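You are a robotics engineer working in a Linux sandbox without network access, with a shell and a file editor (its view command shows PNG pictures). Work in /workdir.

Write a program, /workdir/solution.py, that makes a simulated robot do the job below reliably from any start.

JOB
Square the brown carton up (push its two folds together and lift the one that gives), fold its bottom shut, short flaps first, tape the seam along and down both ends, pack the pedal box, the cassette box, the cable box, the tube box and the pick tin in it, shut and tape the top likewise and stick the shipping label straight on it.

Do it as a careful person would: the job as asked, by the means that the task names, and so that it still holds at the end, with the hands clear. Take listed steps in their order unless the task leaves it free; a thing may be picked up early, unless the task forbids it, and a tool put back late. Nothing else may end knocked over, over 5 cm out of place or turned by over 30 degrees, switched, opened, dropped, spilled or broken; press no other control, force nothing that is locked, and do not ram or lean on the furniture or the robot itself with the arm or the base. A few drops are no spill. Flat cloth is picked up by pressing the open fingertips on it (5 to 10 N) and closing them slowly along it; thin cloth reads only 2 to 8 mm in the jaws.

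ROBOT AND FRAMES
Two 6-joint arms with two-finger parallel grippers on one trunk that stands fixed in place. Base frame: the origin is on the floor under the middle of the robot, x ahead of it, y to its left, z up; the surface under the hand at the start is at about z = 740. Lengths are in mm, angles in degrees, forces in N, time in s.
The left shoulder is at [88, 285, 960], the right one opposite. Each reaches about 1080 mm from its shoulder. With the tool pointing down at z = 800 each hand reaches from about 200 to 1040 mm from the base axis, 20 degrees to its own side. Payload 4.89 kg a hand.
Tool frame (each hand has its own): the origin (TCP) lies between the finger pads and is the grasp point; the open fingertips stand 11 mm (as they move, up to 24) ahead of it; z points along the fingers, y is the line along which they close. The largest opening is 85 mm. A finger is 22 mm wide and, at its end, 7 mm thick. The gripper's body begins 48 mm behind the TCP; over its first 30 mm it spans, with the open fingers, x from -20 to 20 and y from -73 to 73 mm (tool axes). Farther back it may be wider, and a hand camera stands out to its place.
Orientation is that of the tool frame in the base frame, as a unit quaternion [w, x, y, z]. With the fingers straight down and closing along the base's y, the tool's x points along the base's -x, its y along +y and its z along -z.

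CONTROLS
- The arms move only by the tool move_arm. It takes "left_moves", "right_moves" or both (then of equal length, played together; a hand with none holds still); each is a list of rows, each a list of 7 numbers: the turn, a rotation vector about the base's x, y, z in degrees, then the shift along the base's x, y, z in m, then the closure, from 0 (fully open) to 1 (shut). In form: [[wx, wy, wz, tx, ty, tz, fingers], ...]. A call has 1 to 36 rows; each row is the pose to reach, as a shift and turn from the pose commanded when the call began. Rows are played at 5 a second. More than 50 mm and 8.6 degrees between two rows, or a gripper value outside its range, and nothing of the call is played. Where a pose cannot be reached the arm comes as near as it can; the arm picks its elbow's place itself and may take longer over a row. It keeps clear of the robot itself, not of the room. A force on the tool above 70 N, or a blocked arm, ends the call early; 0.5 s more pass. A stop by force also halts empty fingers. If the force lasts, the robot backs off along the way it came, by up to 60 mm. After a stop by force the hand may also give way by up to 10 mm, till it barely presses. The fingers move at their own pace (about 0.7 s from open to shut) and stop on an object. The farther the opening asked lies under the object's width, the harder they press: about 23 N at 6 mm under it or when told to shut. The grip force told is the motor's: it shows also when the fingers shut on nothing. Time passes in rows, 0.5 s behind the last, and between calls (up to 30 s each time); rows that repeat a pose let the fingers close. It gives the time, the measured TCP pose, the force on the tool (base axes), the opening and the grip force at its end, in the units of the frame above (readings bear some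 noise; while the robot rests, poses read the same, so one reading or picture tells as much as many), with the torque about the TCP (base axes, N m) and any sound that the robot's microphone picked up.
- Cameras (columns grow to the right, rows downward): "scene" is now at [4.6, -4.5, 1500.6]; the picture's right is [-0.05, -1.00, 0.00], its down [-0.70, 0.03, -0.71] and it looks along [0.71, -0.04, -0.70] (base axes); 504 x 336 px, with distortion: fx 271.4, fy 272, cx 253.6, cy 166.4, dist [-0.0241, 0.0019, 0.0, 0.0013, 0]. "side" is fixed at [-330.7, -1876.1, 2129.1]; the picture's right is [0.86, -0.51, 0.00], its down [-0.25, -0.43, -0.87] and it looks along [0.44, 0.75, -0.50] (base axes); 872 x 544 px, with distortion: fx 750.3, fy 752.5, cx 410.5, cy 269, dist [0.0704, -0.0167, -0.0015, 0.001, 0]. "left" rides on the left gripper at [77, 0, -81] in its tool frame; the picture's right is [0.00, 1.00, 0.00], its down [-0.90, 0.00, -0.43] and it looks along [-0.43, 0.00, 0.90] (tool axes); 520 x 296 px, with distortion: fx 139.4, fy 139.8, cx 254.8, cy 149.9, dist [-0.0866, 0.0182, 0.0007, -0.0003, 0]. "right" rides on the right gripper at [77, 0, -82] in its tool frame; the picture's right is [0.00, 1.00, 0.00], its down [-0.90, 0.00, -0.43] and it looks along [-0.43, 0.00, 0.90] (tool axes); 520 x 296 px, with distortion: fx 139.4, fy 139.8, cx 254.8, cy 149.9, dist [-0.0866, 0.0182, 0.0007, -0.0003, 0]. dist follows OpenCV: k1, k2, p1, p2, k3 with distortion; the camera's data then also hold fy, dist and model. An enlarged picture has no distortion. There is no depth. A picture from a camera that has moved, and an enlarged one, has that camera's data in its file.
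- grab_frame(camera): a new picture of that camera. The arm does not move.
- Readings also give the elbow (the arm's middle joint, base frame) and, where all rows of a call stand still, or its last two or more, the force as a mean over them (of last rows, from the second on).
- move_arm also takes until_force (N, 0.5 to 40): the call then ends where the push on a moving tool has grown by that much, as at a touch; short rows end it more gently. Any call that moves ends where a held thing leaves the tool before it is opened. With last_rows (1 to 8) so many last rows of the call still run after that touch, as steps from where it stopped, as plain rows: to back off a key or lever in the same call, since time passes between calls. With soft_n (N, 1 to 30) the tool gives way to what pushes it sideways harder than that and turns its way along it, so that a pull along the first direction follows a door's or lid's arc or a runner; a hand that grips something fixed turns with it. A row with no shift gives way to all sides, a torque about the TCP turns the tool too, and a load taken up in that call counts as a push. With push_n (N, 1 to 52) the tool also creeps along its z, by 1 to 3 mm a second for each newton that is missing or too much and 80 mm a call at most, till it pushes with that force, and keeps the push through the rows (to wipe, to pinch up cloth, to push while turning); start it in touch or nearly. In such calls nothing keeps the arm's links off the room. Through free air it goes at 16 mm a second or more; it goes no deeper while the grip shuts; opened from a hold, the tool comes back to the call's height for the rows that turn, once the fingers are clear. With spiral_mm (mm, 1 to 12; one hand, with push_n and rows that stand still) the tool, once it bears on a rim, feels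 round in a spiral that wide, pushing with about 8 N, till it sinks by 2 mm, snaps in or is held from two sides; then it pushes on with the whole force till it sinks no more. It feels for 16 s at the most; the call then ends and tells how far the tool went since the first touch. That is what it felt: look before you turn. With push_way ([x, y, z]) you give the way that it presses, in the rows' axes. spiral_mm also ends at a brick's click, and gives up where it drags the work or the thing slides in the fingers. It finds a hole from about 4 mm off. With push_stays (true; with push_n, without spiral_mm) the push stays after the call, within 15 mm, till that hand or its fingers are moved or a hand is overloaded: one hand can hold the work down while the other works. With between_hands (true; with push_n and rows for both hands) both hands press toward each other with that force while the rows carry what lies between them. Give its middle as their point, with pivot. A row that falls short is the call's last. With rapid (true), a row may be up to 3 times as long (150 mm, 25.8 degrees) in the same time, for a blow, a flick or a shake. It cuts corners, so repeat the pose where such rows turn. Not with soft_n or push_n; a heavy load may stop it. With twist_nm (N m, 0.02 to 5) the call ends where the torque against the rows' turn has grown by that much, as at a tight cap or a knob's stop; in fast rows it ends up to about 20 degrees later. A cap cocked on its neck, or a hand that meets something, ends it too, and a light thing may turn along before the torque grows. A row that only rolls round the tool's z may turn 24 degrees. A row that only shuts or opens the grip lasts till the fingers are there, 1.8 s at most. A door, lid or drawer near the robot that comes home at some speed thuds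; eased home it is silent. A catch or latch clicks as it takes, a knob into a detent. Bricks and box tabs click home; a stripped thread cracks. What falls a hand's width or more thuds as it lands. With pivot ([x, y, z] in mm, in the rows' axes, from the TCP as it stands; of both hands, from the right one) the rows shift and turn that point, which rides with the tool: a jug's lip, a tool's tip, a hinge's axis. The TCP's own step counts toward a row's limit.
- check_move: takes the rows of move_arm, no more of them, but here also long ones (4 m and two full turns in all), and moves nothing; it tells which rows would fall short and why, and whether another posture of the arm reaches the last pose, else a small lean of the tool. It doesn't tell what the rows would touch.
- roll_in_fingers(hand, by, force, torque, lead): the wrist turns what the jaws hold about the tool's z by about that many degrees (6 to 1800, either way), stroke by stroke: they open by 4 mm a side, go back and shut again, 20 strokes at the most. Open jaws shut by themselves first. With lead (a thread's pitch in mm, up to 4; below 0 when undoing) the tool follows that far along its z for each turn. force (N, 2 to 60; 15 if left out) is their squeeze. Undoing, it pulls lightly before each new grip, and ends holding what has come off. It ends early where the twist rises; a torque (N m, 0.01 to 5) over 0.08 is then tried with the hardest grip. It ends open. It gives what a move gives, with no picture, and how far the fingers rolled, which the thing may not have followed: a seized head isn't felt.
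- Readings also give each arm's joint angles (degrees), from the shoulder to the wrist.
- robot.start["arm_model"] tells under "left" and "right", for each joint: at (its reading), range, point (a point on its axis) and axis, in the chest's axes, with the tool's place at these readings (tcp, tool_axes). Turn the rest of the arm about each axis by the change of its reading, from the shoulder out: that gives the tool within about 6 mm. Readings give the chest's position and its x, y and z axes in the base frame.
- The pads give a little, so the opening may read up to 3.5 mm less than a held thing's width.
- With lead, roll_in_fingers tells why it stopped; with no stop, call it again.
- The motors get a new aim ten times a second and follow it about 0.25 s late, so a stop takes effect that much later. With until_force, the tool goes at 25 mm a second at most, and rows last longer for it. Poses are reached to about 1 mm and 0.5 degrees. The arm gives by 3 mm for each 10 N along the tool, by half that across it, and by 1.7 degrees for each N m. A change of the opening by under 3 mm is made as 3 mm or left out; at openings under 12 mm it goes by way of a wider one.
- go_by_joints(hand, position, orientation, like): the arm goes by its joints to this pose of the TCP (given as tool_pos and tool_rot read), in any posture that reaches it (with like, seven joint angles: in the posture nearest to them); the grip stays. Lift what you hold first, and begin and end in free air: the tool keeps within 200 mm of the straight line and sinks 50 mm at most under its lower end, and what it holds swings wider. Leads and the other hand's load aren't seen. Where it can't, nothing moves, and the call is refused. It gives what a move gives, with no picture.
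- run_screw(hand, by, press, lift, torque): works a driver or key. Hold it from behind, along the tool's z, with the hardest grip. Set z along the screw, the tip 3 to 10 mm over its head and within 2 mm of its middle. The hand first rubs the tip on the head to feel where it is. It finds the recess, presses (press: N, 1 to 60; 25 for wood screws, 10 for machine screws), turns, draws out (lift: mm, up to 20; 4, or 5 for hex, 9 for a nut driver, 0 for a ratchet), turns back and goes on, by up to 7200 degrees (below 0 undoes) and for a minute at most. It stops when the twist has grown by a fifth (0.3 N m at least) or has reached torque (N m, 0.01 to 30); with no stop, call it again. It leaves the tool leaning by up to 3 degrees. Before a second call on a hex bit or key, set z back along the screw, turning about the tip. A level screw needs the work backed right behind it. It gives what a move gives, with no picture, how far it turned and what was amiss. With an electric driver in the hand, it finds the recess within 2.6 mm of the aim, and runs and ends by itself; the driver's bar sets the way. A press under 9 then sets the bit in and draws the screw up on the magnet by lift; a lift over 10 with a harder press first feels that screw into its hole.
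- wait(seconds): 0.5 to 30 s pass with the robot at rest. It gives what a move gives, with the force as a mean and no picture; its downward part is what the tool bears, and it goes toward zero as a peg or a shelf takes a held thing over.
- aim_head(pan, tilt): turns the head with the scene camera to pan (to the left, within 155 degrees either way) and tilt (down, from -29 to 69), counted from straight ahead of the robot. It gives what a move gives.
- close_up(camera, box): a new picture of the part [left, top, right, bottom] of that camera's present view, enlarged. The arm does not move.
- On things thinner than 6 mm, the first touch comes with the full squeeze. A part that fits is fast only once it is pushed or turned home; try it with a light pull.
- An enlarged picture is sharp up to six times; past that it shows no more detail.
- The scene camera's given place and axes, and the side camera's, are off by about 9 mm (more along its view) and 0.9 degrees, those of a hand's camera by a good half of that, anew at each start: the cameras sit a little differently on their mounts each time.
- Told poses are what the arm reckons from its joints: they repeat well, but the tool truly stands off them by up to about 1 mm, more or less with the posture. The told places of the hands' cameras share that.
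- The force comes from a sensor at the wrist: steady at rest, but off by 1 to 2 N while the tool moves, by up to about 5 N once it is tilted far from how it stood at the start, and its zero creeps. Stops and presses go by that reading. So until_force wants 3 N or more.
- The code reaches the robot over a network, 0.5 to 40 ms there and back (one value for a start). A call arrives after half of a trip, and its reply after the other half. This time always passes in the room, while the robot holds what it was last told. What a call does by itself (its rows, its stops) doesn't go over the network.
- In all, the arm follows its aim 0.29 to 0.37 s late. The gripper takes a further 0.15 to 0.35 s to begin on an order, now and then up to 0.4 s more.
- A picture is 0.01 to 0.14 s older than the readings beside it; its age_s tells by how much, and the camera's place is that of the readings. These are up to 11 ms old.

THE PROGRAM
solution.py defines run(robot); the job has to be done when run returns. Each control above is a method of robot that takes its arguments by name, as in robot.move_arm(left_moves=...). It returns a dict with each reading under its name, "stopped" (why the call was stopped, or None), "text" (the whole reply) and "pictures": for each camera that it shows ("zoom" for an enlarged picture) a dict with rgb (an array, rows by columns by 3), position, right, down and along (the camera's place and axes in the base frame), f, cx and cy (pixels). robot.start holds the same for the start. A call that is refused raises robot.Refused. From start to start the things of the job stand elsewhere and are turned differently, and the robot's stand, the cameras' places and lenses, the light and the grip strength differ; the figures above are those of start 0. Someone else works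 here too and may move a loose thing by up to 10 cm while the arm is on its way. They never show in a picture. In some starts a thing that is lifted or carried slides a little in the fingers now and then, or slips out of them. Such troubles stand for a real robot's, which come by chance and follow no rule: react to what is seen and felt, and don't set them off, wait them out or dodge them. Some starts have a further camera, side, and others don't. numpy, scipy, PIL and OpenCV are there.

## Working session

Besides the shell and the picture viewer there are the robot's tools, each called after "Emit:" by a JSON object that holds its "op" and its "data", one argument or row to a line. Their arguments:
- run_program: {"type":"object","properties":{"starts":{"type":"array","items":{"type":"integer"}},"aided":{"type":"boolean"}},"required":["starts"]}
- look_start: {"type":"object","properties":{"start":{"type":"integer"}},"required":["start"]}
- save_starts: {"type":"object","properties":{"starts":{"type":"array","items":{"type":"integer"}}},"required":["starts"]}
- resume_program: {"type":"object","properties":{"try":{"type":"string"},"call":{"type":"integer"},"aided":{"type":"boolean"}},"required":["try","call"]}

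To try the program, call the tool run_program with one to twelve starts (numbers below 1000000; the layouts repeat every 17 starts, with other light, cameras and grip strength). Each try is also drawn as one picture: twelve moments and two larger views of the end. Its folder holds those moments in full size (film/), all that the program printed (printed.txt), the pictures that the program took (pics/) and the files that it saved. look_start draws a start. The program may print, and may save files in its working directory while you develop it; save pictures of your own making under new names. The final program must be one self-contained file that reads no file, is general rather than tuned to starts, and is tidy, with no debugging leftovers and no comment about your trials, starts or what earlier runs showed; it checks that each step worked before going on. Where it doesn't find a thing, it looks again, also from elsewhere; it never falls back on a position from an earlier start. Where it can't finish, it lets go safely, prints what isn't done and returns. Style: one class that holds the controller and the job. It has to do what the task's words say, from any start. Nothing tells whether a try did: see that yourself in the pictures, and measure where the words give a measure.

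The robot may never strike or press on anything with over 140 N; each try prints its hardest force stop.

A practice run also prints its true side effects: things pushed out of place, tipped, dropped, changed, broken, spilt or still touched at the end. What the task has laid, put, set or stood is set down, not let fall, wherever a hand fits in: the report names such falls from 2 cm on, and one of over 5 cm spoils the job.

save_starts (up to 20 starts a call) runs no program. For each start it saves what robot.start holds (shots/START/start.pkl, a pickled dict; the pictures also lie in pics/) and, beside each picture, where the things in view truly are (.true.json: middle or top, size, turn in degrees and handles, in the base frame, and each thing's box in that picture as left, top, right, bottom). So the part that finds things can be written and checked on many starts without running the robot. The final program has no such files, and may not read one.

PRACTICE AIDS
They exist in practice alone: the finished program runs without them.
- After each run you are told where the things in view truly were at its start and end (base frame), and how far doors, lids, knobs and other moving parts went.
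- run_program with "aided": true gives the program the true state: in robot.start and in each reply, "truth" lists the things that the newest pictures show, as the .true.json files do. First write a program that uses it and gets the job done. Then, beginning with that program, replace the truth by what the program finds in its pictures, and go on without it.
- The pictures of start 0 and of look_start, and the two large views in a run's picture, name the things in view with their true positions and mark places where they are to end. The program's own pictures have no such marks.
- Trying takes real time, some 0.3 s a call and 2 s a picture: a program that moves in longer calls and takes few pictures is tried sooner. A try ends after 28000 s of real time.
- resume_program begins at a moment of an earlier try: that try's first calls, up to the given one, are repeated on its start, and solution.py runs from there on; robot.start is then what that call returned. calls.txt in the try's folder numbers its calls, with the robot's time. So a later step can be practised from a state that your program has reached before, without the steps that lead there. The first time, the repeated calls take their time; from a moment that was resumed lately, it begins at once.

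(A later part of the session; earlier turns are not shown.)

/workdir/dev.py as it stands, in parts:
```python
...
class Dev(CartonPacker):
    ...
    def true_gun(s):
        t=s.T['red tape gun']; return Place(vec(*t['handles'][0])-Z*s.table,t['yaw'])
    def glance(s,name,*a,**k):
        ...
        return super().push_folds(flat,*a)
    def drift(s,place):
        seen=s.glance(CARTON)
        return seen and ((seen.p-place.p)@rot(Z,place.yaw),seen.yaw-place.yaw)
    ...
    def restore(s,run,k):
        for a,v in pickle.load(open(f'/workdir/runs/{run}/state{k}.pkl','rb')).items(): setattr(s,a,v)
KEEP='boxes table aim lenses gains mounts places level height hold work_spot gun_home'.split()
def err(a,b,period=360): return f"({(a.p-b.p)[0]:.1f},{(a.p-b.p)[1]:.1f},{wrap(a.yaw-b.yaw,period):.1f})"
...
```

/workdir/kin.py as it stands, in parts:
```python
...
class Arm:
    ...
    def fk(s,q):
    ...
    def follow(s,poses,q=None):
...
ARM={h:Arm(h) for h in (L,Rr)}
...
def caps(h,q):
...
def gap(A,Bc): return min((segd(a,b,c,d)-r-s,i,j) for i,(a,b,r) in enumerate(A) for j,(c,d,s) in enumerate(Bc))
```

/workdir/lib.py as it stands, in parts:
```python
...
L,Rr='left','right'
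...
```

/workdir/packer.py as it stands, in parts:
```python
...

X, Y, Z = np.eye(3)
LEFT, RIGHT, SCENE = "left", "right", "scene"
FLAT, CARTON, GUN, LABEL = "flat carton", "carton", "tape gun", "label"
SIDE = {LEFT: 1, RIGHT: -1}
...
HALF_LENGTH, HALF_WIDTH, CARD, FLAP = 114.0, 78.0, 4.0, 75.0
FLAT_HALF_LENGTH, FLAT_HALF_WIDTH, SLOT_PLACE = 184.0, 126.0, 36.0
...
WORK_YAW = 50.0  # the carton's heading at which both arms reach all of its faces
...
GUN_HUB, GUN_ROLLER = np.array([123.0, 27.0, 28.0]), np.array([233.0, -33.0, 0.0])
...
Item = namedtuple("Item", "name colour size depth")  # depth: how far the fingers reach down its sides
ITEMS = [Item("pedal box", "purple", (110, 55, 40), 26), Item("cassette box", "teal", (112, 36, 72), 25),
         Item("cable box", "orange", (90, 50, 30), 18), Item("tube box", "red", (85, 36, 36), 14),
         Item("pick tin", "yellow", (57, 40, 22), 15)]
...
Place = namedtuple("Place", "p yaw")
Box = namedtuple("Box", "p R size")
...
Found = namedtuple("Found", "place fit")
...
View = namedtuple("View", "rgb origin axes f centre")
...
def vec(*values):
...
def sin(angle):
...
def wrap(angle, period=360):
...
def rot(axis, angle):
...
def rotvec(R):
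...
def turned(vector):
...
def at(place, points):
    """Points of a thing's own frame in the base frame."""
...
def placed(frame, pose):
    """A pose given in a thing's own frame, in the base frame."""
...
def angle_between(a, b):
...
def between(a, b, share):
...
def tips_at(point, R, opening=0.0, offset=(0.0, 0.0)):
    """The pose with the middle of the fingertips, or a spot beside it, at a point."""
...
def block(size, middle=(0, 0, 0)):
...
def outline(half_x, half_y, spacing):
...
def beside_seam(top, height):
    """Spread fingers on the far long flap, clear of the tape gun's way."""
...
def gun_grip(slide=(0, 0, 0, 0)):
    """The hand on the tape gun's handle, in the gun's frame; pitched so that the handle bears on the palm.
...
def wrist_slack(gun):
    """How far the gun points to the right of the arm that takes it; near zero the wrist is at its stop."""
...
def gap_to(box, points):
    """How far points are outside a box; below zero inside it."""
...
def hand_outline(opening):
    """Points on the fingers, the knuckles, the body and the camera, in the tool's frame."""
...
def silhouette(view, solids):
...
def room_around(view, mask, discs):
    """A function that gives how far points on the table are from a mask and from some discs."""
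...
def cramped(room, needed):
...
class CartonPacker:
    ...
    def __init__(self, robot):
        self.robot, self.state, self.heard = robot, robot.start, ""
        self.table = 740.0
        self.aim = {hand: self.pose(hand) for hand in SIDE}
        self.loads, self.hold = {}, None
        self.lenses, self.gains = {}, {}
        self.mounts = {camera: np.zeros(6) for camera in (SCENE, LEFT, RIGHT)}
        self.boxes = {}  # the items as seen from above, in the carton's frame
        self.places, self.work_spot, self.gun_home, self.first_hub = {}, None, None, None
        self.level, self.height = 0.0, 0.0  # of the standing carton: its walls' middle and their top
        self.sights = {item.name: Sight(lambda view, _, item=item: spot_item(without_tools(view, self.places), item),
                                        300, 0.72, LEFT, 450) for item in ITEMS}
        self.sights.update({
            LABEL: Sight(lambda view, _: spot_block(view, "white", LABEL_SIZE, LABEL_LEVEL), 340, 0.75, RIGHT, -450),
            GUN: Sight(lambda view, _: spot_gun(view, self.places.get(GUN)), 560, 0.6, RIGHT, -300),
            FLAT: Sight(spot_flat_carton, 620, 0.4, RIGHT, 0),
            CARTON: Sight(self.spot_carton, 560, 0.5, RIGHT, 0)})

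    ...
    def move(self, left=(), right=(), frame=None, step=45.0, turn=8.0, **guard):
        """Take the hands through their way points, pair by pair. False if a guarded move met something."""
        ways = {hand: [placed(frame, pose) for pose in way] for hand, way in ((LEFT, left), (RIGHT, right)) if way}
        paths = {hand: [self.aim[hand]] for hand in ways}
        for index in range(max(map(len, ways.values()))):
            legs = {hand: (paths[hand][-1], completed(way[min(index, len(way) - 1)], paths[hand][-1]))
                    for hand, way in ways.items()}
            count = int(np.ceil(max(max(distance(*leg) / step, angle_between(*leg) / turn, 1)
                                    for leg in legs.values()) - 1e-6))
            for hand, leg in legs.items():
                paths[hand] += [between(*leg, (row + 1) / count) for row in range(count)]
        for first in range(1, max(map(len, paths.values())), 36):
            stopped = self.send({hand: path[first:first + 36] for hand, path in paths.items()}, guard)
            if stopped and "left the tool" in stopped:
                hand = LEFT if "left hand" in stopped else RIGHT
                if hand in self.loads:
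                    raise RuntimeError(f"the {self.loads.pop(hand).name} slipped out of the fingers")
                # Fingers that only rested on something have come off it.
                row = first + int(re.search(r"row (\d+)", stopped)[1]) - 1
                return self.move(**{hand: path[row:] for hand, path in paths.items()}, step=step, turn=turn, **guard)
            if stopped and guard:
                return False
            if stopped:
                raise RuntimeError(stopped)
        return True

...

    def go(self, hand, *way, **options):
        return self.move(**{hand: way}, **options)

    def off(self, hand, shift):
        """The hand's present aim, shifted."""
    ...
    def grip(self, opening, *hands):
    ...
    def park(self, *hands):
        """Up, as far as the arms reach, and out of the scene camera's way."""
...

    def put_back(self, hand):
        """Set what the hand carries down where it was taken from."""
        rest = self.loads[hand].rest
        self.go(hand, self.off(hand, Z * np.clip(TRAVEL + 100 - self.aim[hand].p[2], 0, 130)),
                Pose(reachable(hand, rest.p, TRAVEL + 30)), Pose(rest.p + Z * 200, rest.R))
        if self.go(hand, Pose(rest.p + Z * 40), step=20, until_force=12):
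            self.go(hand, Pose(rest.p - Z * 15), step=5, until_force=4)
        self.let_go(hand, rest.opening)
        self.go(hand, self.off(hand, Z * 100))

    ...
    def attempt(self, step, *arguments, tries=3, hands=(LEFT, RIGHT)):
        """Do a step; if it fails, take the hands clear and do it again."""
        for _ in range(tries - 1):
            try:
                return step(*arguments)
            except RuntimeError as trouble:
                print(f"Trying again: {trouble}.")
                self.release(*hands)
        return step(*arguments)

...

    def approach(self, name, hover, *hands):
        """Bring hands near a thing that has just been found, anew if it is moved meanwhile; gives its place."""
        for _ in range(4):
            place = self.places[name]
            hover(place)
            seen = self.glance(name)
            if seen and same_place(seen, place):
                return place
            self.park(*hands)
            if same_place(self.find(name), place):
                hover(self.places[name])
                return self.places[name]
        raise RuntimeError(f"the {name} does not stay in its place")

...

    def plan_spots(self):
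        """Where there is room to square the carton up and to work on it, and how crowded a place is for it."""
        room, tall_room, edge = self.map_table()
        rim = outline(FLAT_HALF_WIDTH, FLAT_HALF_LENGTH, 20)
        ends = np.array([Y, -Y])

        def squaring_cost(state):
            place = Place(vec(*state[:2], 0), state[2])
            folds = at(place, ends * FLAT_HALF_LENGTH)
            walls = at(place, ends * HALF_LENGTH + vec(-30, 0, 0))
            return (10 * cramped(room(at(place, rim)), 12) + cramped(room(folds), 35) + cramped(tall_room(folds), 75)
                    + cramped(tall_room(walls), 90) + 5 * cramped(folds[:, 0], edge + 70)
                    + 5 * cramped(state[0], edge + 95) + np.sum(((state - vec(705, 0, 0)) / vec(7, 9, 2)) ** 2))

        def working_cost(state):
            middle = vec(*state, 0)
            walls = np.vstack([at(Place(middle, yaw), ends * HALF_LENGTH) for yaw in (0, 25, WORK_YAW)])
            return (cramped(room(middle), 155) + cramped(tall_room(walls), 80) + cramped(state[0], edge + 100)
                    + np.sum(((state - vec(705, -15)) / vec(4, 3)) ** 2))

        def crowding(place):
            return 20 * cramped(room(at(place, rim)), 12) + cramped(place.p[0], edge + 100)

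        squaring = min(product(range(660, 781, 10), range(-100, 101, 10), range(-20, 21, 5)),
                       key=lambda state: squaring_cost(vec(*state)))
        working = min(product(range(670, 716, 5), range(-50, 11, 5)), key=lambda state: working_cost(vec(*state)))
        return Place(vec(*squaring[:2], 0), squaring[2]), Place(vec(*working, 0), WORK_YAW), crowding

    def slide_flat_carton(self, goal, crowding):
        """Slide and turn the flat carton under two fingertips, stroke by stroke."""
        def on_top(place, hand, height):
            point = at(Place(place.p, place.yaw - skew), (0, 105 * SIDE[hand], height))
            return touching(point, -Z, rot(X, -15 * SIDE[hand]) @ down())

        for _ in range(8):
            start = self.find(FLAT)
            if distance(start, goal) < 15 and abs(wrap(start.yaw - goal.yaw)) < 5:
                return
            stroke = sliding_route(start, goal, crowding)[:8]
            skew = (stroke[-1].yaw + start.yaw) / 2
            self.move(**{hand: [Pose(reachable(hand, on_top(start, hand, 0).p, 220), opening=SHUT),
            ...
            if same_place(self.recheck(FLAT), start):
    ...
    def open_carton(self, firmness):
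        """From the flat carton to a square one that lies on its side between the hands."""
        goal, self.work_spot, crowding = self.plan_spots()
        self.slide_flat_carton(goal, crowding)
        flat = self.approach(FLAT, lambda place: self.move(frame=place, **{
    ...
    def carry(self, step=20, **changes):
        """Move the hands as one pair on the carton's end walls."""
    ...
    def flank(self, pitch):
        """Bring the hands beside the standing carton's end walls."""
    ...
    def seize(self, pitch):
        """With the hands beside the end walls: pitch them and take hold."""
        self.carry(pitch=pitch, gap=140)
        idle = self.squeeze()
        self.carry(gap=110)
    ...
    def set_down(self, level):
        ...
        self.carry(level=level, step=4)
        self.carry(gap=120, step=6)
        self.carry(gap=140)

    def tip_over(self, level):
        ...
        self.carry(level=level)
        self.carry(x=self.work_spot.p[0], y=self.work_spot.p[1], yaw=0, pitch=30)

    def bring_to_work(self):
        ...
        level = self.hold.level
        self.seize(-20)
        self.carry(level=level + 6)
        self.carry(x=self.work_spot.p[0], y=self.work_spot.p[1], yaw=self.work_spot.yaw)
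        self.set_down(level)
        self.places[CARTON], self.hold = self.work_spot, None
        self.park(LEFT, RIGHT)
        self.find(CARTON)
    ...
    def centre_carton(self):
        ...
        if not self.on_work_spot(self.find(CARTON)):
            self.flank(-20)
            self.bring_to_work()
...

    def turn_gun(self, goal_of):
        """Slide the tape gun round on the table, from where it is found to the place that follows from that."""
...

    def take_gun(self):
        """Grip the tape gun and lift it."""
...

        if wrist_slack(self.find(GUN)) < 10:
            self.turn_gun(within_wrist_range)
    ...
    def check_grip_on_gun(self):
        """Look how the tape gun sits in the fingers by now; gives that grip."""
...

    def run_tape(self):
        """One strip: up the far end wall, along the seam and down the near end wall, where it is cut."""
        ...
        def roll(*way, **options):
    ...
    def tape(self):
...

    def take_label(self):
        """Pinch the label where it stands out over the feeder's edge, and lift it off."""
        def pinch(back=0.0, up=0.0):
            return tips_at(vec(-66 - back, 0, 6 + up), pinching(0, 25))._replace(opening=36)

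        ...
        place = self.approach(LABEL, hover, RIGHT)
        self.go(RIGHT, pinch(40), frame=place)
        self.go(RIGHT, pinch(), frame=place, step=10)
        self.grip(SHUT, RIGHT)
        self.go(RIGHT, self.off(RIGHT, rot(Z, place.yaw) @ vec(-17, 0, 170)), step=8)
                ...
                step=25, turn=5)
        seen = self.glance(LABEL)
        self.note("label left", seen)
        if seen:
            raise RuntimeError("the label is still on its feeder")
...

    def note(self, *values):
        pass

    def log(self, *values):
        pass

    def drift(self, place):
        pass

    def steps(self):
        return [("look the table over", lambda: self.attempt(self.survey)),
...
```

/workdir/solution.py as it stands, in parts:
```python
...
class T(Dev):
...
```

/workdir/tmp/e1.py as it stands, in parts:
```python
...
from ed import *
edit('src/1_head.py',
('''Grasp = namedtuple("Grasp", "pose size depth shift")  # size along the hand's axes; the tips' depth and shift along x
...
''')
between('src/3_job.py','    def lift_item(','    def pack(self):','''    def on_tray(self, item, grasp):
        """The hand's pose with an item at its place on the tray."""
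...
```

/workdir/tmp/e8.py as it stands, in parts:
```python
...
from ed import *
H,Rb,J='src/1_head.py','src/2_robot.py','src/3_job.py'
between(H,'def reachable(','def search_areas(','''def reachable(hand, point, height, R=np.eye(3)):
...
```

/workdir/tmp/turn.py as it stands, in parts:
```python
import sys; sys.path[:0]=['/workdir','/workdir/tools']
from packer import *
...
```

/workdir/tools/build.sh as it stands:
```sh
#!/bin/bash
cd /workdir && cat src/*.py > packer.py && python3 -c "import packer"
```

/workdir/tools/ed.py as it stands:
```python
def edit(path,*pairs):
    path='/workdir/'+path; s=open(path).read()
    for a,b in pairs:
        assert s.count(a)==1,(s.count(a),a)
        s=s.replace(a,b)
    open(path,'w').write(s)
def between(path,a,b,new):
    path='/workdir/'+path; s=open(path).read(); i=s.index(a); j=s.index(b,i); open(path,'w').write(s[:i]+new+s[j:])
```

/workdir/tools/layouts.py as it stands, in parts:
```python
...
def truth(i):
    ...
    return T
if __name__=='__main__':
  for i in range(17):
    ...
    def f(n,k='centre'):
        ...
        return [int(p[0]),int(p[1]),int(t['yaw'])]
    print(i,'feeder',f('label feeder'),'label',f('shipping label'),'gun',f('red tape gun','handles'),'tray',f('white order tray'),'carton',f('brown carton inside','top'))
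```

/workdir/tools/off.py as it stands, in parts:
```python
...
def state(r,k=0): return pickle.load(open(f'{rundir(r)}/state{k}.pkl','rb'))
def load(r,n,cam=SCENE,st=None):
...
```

```bash
cd /workdir; cat > tmp/e2.py <<'EOF'
import sys,re; sys.path.insert(0,'/workdir/tools')
from ed import *
p='/workdir/src/3_job.py'; s=open(p).read()
s=re.sub(r'\n +(found and )?self\.(note|log)\(.*','',s)
s=s.replace('''    def note(self, *values):
        pass

    def log(self, *values):
        pass

    def drift(self, place):
        pass

''','')
open(p,'w').write(s)
between('src/3_job.py','    def plan_spots(self):','    def slide_flat_carton','''    def plan_squaring(self):
        """Where there is room to square the carton up, and a function for how crowded a place is for it."""
        room, tall_room, edge = self.map_table()
        rim = outline(FLAT_HALF_WIDTH, FLAT_HALF_LENGTH, 20)

        def cost(state):
            place = Place(vec(*state[:2], 0), state[2])
            folds, walls = at(place, ENDS * FLAT_HALF_LENGTH), at(place, ENDS * HALF_LENGTH - X * 30)
            return (10 * cramped(room(at(place, rim)), 12) + cramped(room(folds), 35) + cramped(tall_room(folds), 75)
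                    + cramped(tall_room(walls), 90) + 5 * cramped(folds[:, 0], edge + 70)
                    + 5 * cramped(state[0], edge + 95) + np.sum(((state - vec(705, 0, 0)) / vec(7, 9, 2)) ** 2))

        def crowding(place):
            return 20 * cramped(room(at(place, rim)), 12) + cramped(place.p[0], edge + 100)

        x, y, yaw = min(product(range(660, 781, 10), range(-100, 101, 10), range(-20, 21, 5)), key=cost)
        return Place(vec(x, y, 0), yaw), crowding

    def plan_standing(self):
        """Choose where the erected carton is turned over, and where it is worked on."""
        room, tall_room, edge = self.map_table()

        def cost(middle, hands, needed, give):
            return (cramped(room(middle), 155) + cramped(tall_room(middle + hands), needed)
                    + cramped(middle[0], edge + 100) + np.sum(((middle - (705, -15, 0)) / (4, give, 1)) ** 2))

        walls = np.vstack([ENDS @ rot(Z, yaw).T * HALF_LENGTH for yaw in (0, 25, WORK_YAW)])
        spots = [vec(x, y, 0) for x, y in product(range(670, 716, 5), range(-50, 71, 5))]
        self.turning_spot = min(spots, key=lambda spot: cost(spot, outline(65, 160, 30), 45, 12))
        self.work_spot = Place(min((spot for spot in spots if spot[1] <= 10),
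                                   key=lambda spot: cost(spot, walls, 80, 3)), WORK_YAW)

''')
edit('src/3_job.py',
('''        goal, self.work_spot, crowding = self.plan_spots()
''','''        self.plan_standing()
        goal, crowding = self.plan_squaring()
'''),
('''        self.carry(x=self.work_spot.p[0], y=self.work_spot.p[1], yaw=0, pitch=30)''','''        self.carry(x=self.turning_spot[0], y=self.turning_spot[1], yaw=0, pitch=30)'''),
('''        self.carry(pitch=pitch, gap=140)
''','''        self.carry(pitch=pitch)
'''),
('''        self.carry(gap=120, step=6)
        self.carry(gap=140)
''','''        self.carry(gap=128, step=6)
'''),
('''        self.seize(-20)
''','''        self.seize(-10)
'''),
('''        self.set_down(level)
''','''        self.set_down(level)
        self.carry(level=level + 50, gap=145)
'''),
('self.flank(-20)','self.flank(-10)'),
('wrist_slack(self.find(GUN)) < 10','wrist_slack(self.find(GUN)) < 12'),
('vec(-66 - back, 0, 6 + up)','vec(-66 - back, 0, 7 + up)'),
('''        self.go(RIGHT, pinch(40), frame=place)
        self.go(RIGHT, pinch(), frame=place, step=10)
''','''        if not self.go(RIGHT, pinch(40), pinch(), frame=place, step=10, until_force=6):
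            raise RuntimeError("the fingers do not get round the label's end")
'''),
('''        seen = self.glance(LABEL)
        if seen:
''','''        if self.glance(LABEL):
'''),
('''            except RuntimeError as trouble:
                print(f"Giving up''','''            except Exception as trouble:
                print(f"Giving up'''))
edit('src/1_head.py',('X, Y, Z = np.eye(3)\n','X, Y, Z = np.eye(3)\nENDS = np.array([Y, -Y])\n'))
edit('src/2_robot.py',('''        self.places, self.work_spot, self.gun_home, self.first_hub = {}, None, None, None
''','''        self.places, self.work_spot, self.turning_spot = {}, None, None
        self.gun_home, self.first_hub = None, None
'''))
edit('dev.py',("work_spot gun_home","work_spot turning_spot gun_home"))
EOF
python3 tmp/e2.py && tools/build.sh && cat > tools/dry.py <<'EOF'
import sys,io,contextlib,traceback; sys.path[:0]=['/workdir','/workdir/tools']
import kin, packer
from packer import *
from layouts import truth
np.set_printoptions(precision=0,suppress=True,linewidth=200)
packer.spot_box=lambda v,n,*a: Found(n,1); packer.tape_cover=lambda *a:1; packer.hub_offset=lambda *a: np.zeros(4); packer.spot_block=lambda *a: Found(Place(vec(0,0,0),140),1); packer.coloured=lambda *a: np.ones((30,30),bool)
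packer.spot_in_space=lambda *a: None
import warnings; warnings.simplefilter('ignore')
def gun_gap(gun,pts):
    l=(pts-gun.p)@rot(Z,gun.yaw); r=np.hypot(*(l[:,:2]-GUN_HUB[:2]).T)-53; z=np.abs(l[:,2])-29
    return min((np.hypot(r.clip(0),z.clip(0))+np.maximum(r,z).clip(None,0)).min(),*(gap_to(Box(vec(*c),np.eye(3),b),l).min() for c,b in(((8,0,0),(135,20,32)),((205,-15,0),(80,60,56)))))
class Fk(kin.Fake):
    stage=''; Refused=KeyError
    def __init__(s): s.bad={}; super().__init__()
    def reply(s):
        r=super().reply(); r['text']='heard: snap'; return r
    def flag(s,k,v):
        k=(s.stage,k); s.bad[k]=min(s.bad.get(k,999),round(v))
    def trace(s,h,rows):
        p0,R0=s.pose[h]; q=s.q[h].copy(); out=[]; A=kin.ARM[h]
        for r in rows:
            p=p0+vec(*r[3:6])*1000; R=turned(r[:3])@R0; q,e,m=A.follow([(p,R)],q)[0]; q[2]=max(q[2],3); out.append((q.copy(),e,m))
            if p[2]<960: s.room(h,p-Z*740,R,85*(1-r[6]))
        return out,(p,R)
    def room(s,h,p,R,op):
        d=s.d; pts=p+hand_outline(round(op/5)*5)@R.T; gaps={}
        if not(h==RIGHT and s.fn&{'turn_gun','take_gun','run_tape','put_back'}): gaps['gun']=gun_gap(d.places[GUN],pts)
        if 'take_label' not in s.fn: L=d.places[LABEL]; gaps['feeder']=gap_to(Box(L.p-Z*37,rot(Z,L.yaw),(165,120,76)),pts).min()
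        for it in ITEMS:
            if it.name not in d.boxes and it.name!=d.now: P=d.places[it.name]; gaps[it.name]=gap_to(Box(P.p,rot(Z,P.yaw),it.size),pts).min()
        for k,v in gaps.items():
            if v<10: s.flag(h[0]+' '+k,v)
    def move_arm(s,**a):
        tr={}; fn=[f.name for f in traceback.extract_stack() if f.filename.endswith('packer.py') and f.name not in('move','send','go','call','<lambda>','grip','approach','carry')]; s.stage='/'.join(fn[-2:]); s.fn=set(fn)
        for h in SIDE:
            rows=a.get(h+'_moves')
            if not rows: continue
            tr[h],s.pose[h]=s.trace(h,rows); n=len(rows); s.q[h]=tr[h][-1][0]; s.g[h]=max(rows[-1][6],0)
            for q,e,m in tr[h]:
                if e>1: s.flag(h[0]+' reach',-e)
                if m.min()<2.5: s.flag(f'{h[0]} j{m.argmin()+1}',m.min())
                if abs(q[4])<12 or abs(q[4])>168: s.flag(h[0]+' sing',min(abs(q[4]),180-abs(q[4])))
                low=kin.ARM[h].fk(q)[2][3:,2].min()
                if low<822: s.flag(h[0]+' low',low)
        for i in range(0,n,2):
            C=[kin.caps(h,tr[h][i][0] if h in tr else s.q[h]) for h in SIDE]
            big=min(kin.gap(C[0][:3],C[1])[0],kin.gap(C[0],C[1][:3])[0])
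            if big<35: s.flag('armgap',big)
            g=kin.gap(*C)[0]
            if g<0: s.flag('gap',g)
        s.t+=n/5+.5; return s.reply()
    def aim_head(s,**a): return s.reply()
class Dry(CartonPacker):
    now=None
    def __init__(s,i):
        super().__init__(Fk()); T=s.T=truth(i); s.i=i; s.robot.d=s
        for it in ITEMS: t=T.get(it.name) or T['pedal box']; s.places[it.name]=Place(vec(*t['centre'])-Z*740,t['yaw'])
        t=T['brown carton inside']; s.places[FLAT]=Place(vec(*t['top'][:2],0)+rot(Z,t['yaw']+90)@vec(45,-75,0),wrap(t['yaw']+90))
        t=T.get('red tape gun',dict(handles=[[717,-412,769]],yaw=0)); s.places[GUN]=Place(vec(*t['handles'][0])-Z*740,t['yaw'])
        t=T.get('shipping label',dict(centre=[857,-545,815],yaw=-90)); s.places[LABEL]=Place(vec(*t['centre'])-Z*740,wrap(t['yaw']+90,180))
    def find(s,n): s.places[n]=s.places[n]._replace(yaw=wrap(s.places[n].yaw)); return s.places[n]
    def glance(s,n,*a): return None if n==LABEL and s.aim[RIGHT].opening==0 else s.places[n]
    def hold_seam(s,u): pass
    def attempt(s,step,*a,**k): return step(*a)
    def bear(s,*a): return 0
    def survey(s): s.park(LEFT,RIGHT)
    def pick(s,item): s.now=item.name; return super().pick(item)
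    def squeeze(s): return 9 if s.hold.gap<114 else 0
    def look(s,*a): return View(np.zeros((30,30,3),np.float32),vec(0,0,700),np.eye(3),100,vec(0,0))
    def pose(s,h):
        p=super().pose(h); return p._replace(opening=p.opening+8 if h==LEFT else 20)
    def map_table(s):
        gun,label=s.places[GUN],s.places[LABEL]; discs=[(at(gun,(x,0,0)),14) for x in range(-55,80,15)]+[(at(gun,GUN_HUB),55),(at(gun,GUN_ROLLER),20),(label.p,85)]
        v=View(np.zeros((1000,1000,3)),vec(730,0,10000),np.diag([1.,-1,-1]),10000,vec(500,500)); t=s.T.get('white order tray') or dict(centre=np.mean([s.places[i.name].p for i in ITEMS],0),yaw=s.places['pedal box'].yaw,size=[240,300,12])
        tall=silhouette(v,[at(s.places[it.name],block(it.size)) for it in ITEMS]); tray=silhouette(v,[at(Place(vec(*t['centre'][:2],0),t['yaw']),block(t['size']))])
        return room_around(v,tall|tray,discs),room_around(v,tall,discs),[548,536,602,550,430,428,492,476,592,592,546,578,586,606,546,602,586][s.i]
def dry(i):
    o=io.StringIO()
    with contextlib.redirect_stdout(o):
        d=Dry(i)
        try:
            for name,step in d.steps(): step()
        except Exception: print(traceback.format_exc()[-400:])
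        print(i,'turn',d.turning_spot[:2],'work',d.work_spot.p[:2],'t',round(d.robot.t),'|','; '.join(f'{k[0]} {k[1]} {v}' for k,v in d.robot.bad.items()))
    return o.getvalue()
if __name__=='__main__':
    from multiprocessing import Pool
    for o in Pool(2).map(dry,eval(sys.argv[1])): print(o,end='')
EOF
time python3 tools/dry.py "range(17)"
```

```text
0 turn [705.  -5.] work [705. -15.] t 577 | pick/lift_item l cassette box 8
1 turn [705. -15.] work [705. -15.] t 616 | pick/lift_item l cassette box 8
2 turn [705.  15.] work [705. -10.] t 561 | open_carton/push_folds r gun 9; pick/lift_item l cassette box 8
3 turn [705. -15.] work [705. -15.] t 617 | pick/lift_item l cassette box 8
4 turn [705. -15.] work [705. -15.] t 610 | pick/lift_item l cassette box 8
5 turn [705. -15.] work [705. -15.] t 563 | pick/lift_item l cassette box 8
6 turn [705. -15.] work [705. -15.] t 615 | open_carton/push_folds r gun 1; pick/lift_item l cassette box 8
7 turn [705. -30.] work [705. -15.] t 615 | open_carton/push_folds l tube box 3; open_carton/push_folds r gun 5; open_carton/take_by_end_walls r gun 0; pick/lift_item l cassette box 8
8 turn [705. -15.] work [705. -15.] t 626 | pick/lift_item l cassette box 8
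9 turn [700.  55.] work [690.  10.] t 564 | run_tape/roll armgap 29; turn_upright/set_down r gun 10; bring_to_work/set_down r gun 4; turn_upright/bring_to_work r gun 8; pick/lift_item l cassette box 8
10 turn [705.  20.] work [700.  -5.] t 614 | pick/lift_item l cassette box 8
11 turn [705. -15.] work [705. -15.] t 615 | open_carton/push_folds l pedal box 2; pick/lift_item l cassette box 8
12 turn [705. -10.] work [705. -15.] t 618 | pick/lift_item l cassette box 8
13 turn [705. -15.] work [705. -15.] t 615 | pick/lift_item l cassette box 9
14 turn [705.  25.] work [695.   0.] t 643 | pick/lift_item l cassette box 8
15 turn [705. -15.] work [705. -15.] t 578 | pick/lift_item l cassette box 8
16 turn [705. -15.] work [705. -15.] t 574 | pick/lift_item l cassette box 8
real	1m3.765s
user	1m58.619s
sys	0m0.172s
```

```bash
cd /workdir && awk 'length>120{print FILENAME": "FNR": "$0}' src/*.py; python3 -m pyflakes packer.py 2>&1 | head; python3 - <<'EOF'
import ast,re,collections
s=open('/workdir/packer.py').read(); t=ast.parse(s)
names=collections.Counter(re.findall(r'[A-Za-z_]\w*',s))
defs=[n.name for n in ast.walk(t) if isinstance(n,(ast.FunctionDef,ast.ClassDef))]+[x.id for n in t.body if isinstance(n,ast.Assign) for tt in n.targets for x in ast.walk(tt) if isinstance(x,ast.Name)]+[a.asname or a.name for n in t.body if isinstance(n,(ast.Import,ast.ImportFrom)) for a in n.names]
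print([d for d in defs if names[d]<2]); print(len(s.splitlines()),len(s))
for f in ast.walk(t):
    if isinstance(f,ast.FunctionDef):
        st={x.id for x in ast.walk(f) if isinstance(x,ast.Name) and isinstance(x.ctx,ast.Store)}|{a.arg for a in f.args.args}; ld={x.id for x in ast.walk(f) if isinstance(x,ast.Name) and isinstance(x.ctx,ast.Load)}
        u=st-ld-{'_','self'}
        if u: print(f.name,u)
EOF
sed -n '/def run_tape/,/def is_taped/p' src/3_job.py
```

```text
src/1_head.py: 346:             pose = tips_at(box.p + axes @ vec(shift, depth * sin(-lean) / 2, depth - size[2] / 2), R, grasp.grip.opening)
python3.13: No module named pyflakes
['run', '__init__']
1763 88737
    def run_tape(self):
        """One strip: up the far end wall, along the seam and down the near end wall, where it is cut."""
        carton, top, grip = self.places[CARTON], self.height, gun_grip()
        along = rot(Z, carton.yaw) @ Y

        def roll(*way, **options):
            poses = (with_roller_at(grip, y, top + z, lean) for y, z, lean in way)
            return self.go(RIGHT, *poses, frame=carton, **options)

        roll((-165, 60, -5), (-165, 40, -5), step=30, turn=6)
        grip = self.check_grip_on_gun()
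        if angle_between(grip, gun_grip()) > 15 or distance(grip, gun_grip()) > 35:
            raise RuntimeError("the tape gun has slid in the fingers")
        roll((-165, -20, -5), (-145, -53, -5), step=30, turn=6)
        unloaded = self.force(RIGHT)
        roll((-124, -53, -5), step=6)
        carton = shifted(carton, along * (self.bear(RIGHT, along, 6.5, unloaded, 0.6, 12) - 2))
        roll((-122, -4, -5), step=10)
        roll((-127, 2, -5), (-126, 11, -5), (-118, 19, -5), (-105, 19, -5), (-105, 19, -5), step=6)
        unloaded = self.force(RIGHT)
        roll((-105, 12, -5), step=4)
        grip = shifted(grip, X * self.bear(RIGHT, -Z, 7, unloaded, 2.5, 12))
        if not roll((-20, 12, 0), step=10, until_force=8):
            self.go(RIGHT, self.off(RIGHT, Z * 15), step=10)
            roll((-20, 24, 0), (-20, 12, 0), step=10)
        self.go(LEFT, self.off(LEFT, Z * 20 + along * 10), placed(carton, beside_seam(top, 22)))
        idle = self.force(LEFT)
        self.go(LEFT, beside_seam(top, -8), frame=carton, step=6)
        self.bear(LEFT, -Z, 26, idle, 2.3, 8)
        roll((60, 10.5, 25), (104, 9, 42), step=12)
        roll((114, 12, 46), (124, 11, 52), (133, 6, 58), (133, -6, 58), step=6)
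        unloaded = self.force(RIGHT)
        roll((124, -8, 58), step=6)
        carton = shifted(carton, -along * (self.bear(RIGHT, -along, 6.5, unloaded, 0.8, 12) - 2))
        roll((122, -51, 58), step=6)
        roll((122, -51, 50), turn=3)
        self.heard = ""
        for lean in range(47, 28, -3):
            roll((122, -51, lean), turn=1.5)
            if "snap" in self.heard:
                break
        else:
            raise RuntimeError("the tape does not tear off")
        roll((150, -48, lean + 3), step=10)
        self.go(LEFT, self.off(LEFT, vec(30, 60, 60)))
        self.park(LEFT)

    def is_taped(self):
```

```bash
cd /workdir && cat > tmp/e3.py <<'EOF'
import sys,re; sys.path.insert(0,'/workdir/tools')
from ed import *
edit('src/1_head.py',
('''            pose = tips_at(box.p + axes @ vec(shift, depth * sin(-lean) / 2, depth - size[2] / 2), R, grasp.grip.opening)
''','''            tips = box.p + axes @ vec(shift, depth * sin(-lean) / 2, depth - size[2] / 2)
            pose = tips_at(tips, R, grasp.grip.opening)
'''))
edit('src/2_robot.py',
('''            if stopped and "left the tool" in stopped:
                hand = LEFT if "left hand" in stopped else RIGHT
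                if hand in self.loads:
                    raise RuntimeError(f"the {self.loads.pop(hand).name} slipped out of the fingers")
                # Fingers that only rested on something have come off it.
''','''            self.check_loads(stopped or "")
            if stopped and "left the tool" in stopped:
                # Fingers that only rested on something have come off it.
'''),
('''    def go(self, hand, *way, **options):
''','''    def check_loads(self, stopped):
        for hand in list(self.loads):
            told = "left the tool" in stopped and f"{hand} hand" in stopped
            if told or self.pose(hand).opening < self.aim[hand].opening + 2:
                raise RuntimeError(f"the {self.loads.pop(hand).name} slipped out of the fingers")

    def go(self, hand, *way, **options):
'''))
edit('src/3_job.py',
('''        roll((-165, -20, -5), (-145, -53, -5), step=30, turn=6)
''','''
        # The tape sticks where the roller presses, so each face is felt for first. Corners are passed clear.
        roll((-165, -20, -5), (-145, -53, -5), step=30, turn=6)
'''),
('''        self.go(LEFT, self.off(LEFT, Z * 20 + along * 10), placed(carton, beside_seam(top, 22)))
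''','''
        # Now the tape holds the flaps, and the left hand makes way and keeps the carton from sliding.
        self.go(LEFT, self.off(LEFT, Z * 20 + along * 10), placed(carton, beside_seam(top, 22)))
'''),
('''        roll((122, -51, 50), turn=3)
''','''
        # Tilting the gun brings its blade onto the tape.
        roll((122, -51, 50), turn=3)
'''),
('''        def roll(*way, **options):
''','''        def roll(*way, **options):
            """Take the roller through points (along the seam, over the top, the handle's lean)."""
'''))
edit('dev.py',('''    def drift(s,place):''','''    def check_grip_on_gun(s):
        g=super().check_grip_on_gun(); s.note('gun grip',s.first_hub,g.p-gun_grip().p,angle_between(g,gun_grip())); return g
    def inspect(s,point):
        old=dict(s.boxes); super().inspect(point)
        for k,b in s.boxes.items():
            if b is not old.get(k): s.note('inspect',k,b.p,b.size,rotvec(b.R))
    def drift(s,place):'''))
EOF
python3 tmp/e3.py && tools/build.sh && cp packer.py solution.py && python3 - <<'EOF'
import re
s=open('/workdir/solution.py').read()
print(max(map(len,s.splitlines())),len(s.splitlines()),re.findall(r'open\(|pickle|note\(|self\.log',s))
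EOF
cat > tools/verify.py <<'EOF'
"""montage of the checking pictures of finished runs: tape (top view, far wall) x2, packed carton, label"""
import sys; sys.path.insert(0,'/workdir/tools')
from off import *
def shots(d):
    fs=sorted(glob.glob(d+'/pics/*.png')); J=[json.load(open(f[:-4]+'.json')) for f in fs]
    out=[]; far=[i for i,(f,j) in enumerate(zip(fs,J)) if 'zoom' in f and 'right' in fs[i-1] and j['position'][2]<1200 and i>45 and 'zoom' in fs[i-2] and J[i-2]['position'][2]>1400 and j['f']>0 and abs(j['along'][2])<0.9 and i+1<len(fs) and J[i+1]['position'][2]>1400 and 'zoom' in fs[i-3] and 'zoom' in fs[i-2]]
    return fs,J,far
if __name__=='__main__':
    for d in sorted(glob.glob(f'/workdir/runs/{sys.argv[1]}*')):
        fs,J,far=shots(d); print(d[-12:],len(fs),[os.path.basename(fs[i]) for i in far],[np.round(J[i]['position']) for i in far])
EOF
python3 tools/verify.py 072 | cut -c1-400
```

```text
120 1775 []
/072_start43 164 ['208_zoom.png', '498_zoom.png'] [array([ 788., -295., 1098.]), array([ 781., -297., 1025.])]
/072_start45 190 ['235_zoom.png', '569_zoom.png'] [array([ 792., -337., 1103.]), array([ 786., -333., 1028.])]
/072_start46 177 ['230_zoom.png', '549_zoom.png'] [array([ 791., -320., 1103.]), array([ 792., -321., 1029.])]
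/072_start47 168 ['220_zoom.png', '517_zoom.png'] [array([ 795., -317., 1102.]), array([ 793., -318., 1028.])]
/072_start49 188 ['217_zoom.png', '544_zoom.png'] [array([ 796., -318., 1102.]), array([ 794., -315., 1028.])]
/072_start50 162 ['214_zoom.png', '491_zoom.png'] [array([ 806., -311., 1101.]), array([ 785., -329., 1027.])]
```

```bash
cd /workdir && ls && wc -l solution.py && cmp solution.py packer.py
```

```text
__pycache__
dev.py
grip.pkl
kin.py
lib.py
packer.py
pics
runs
shots
solution.py
src
stages.py
start0
tmp
tools
1775 solution.py
```

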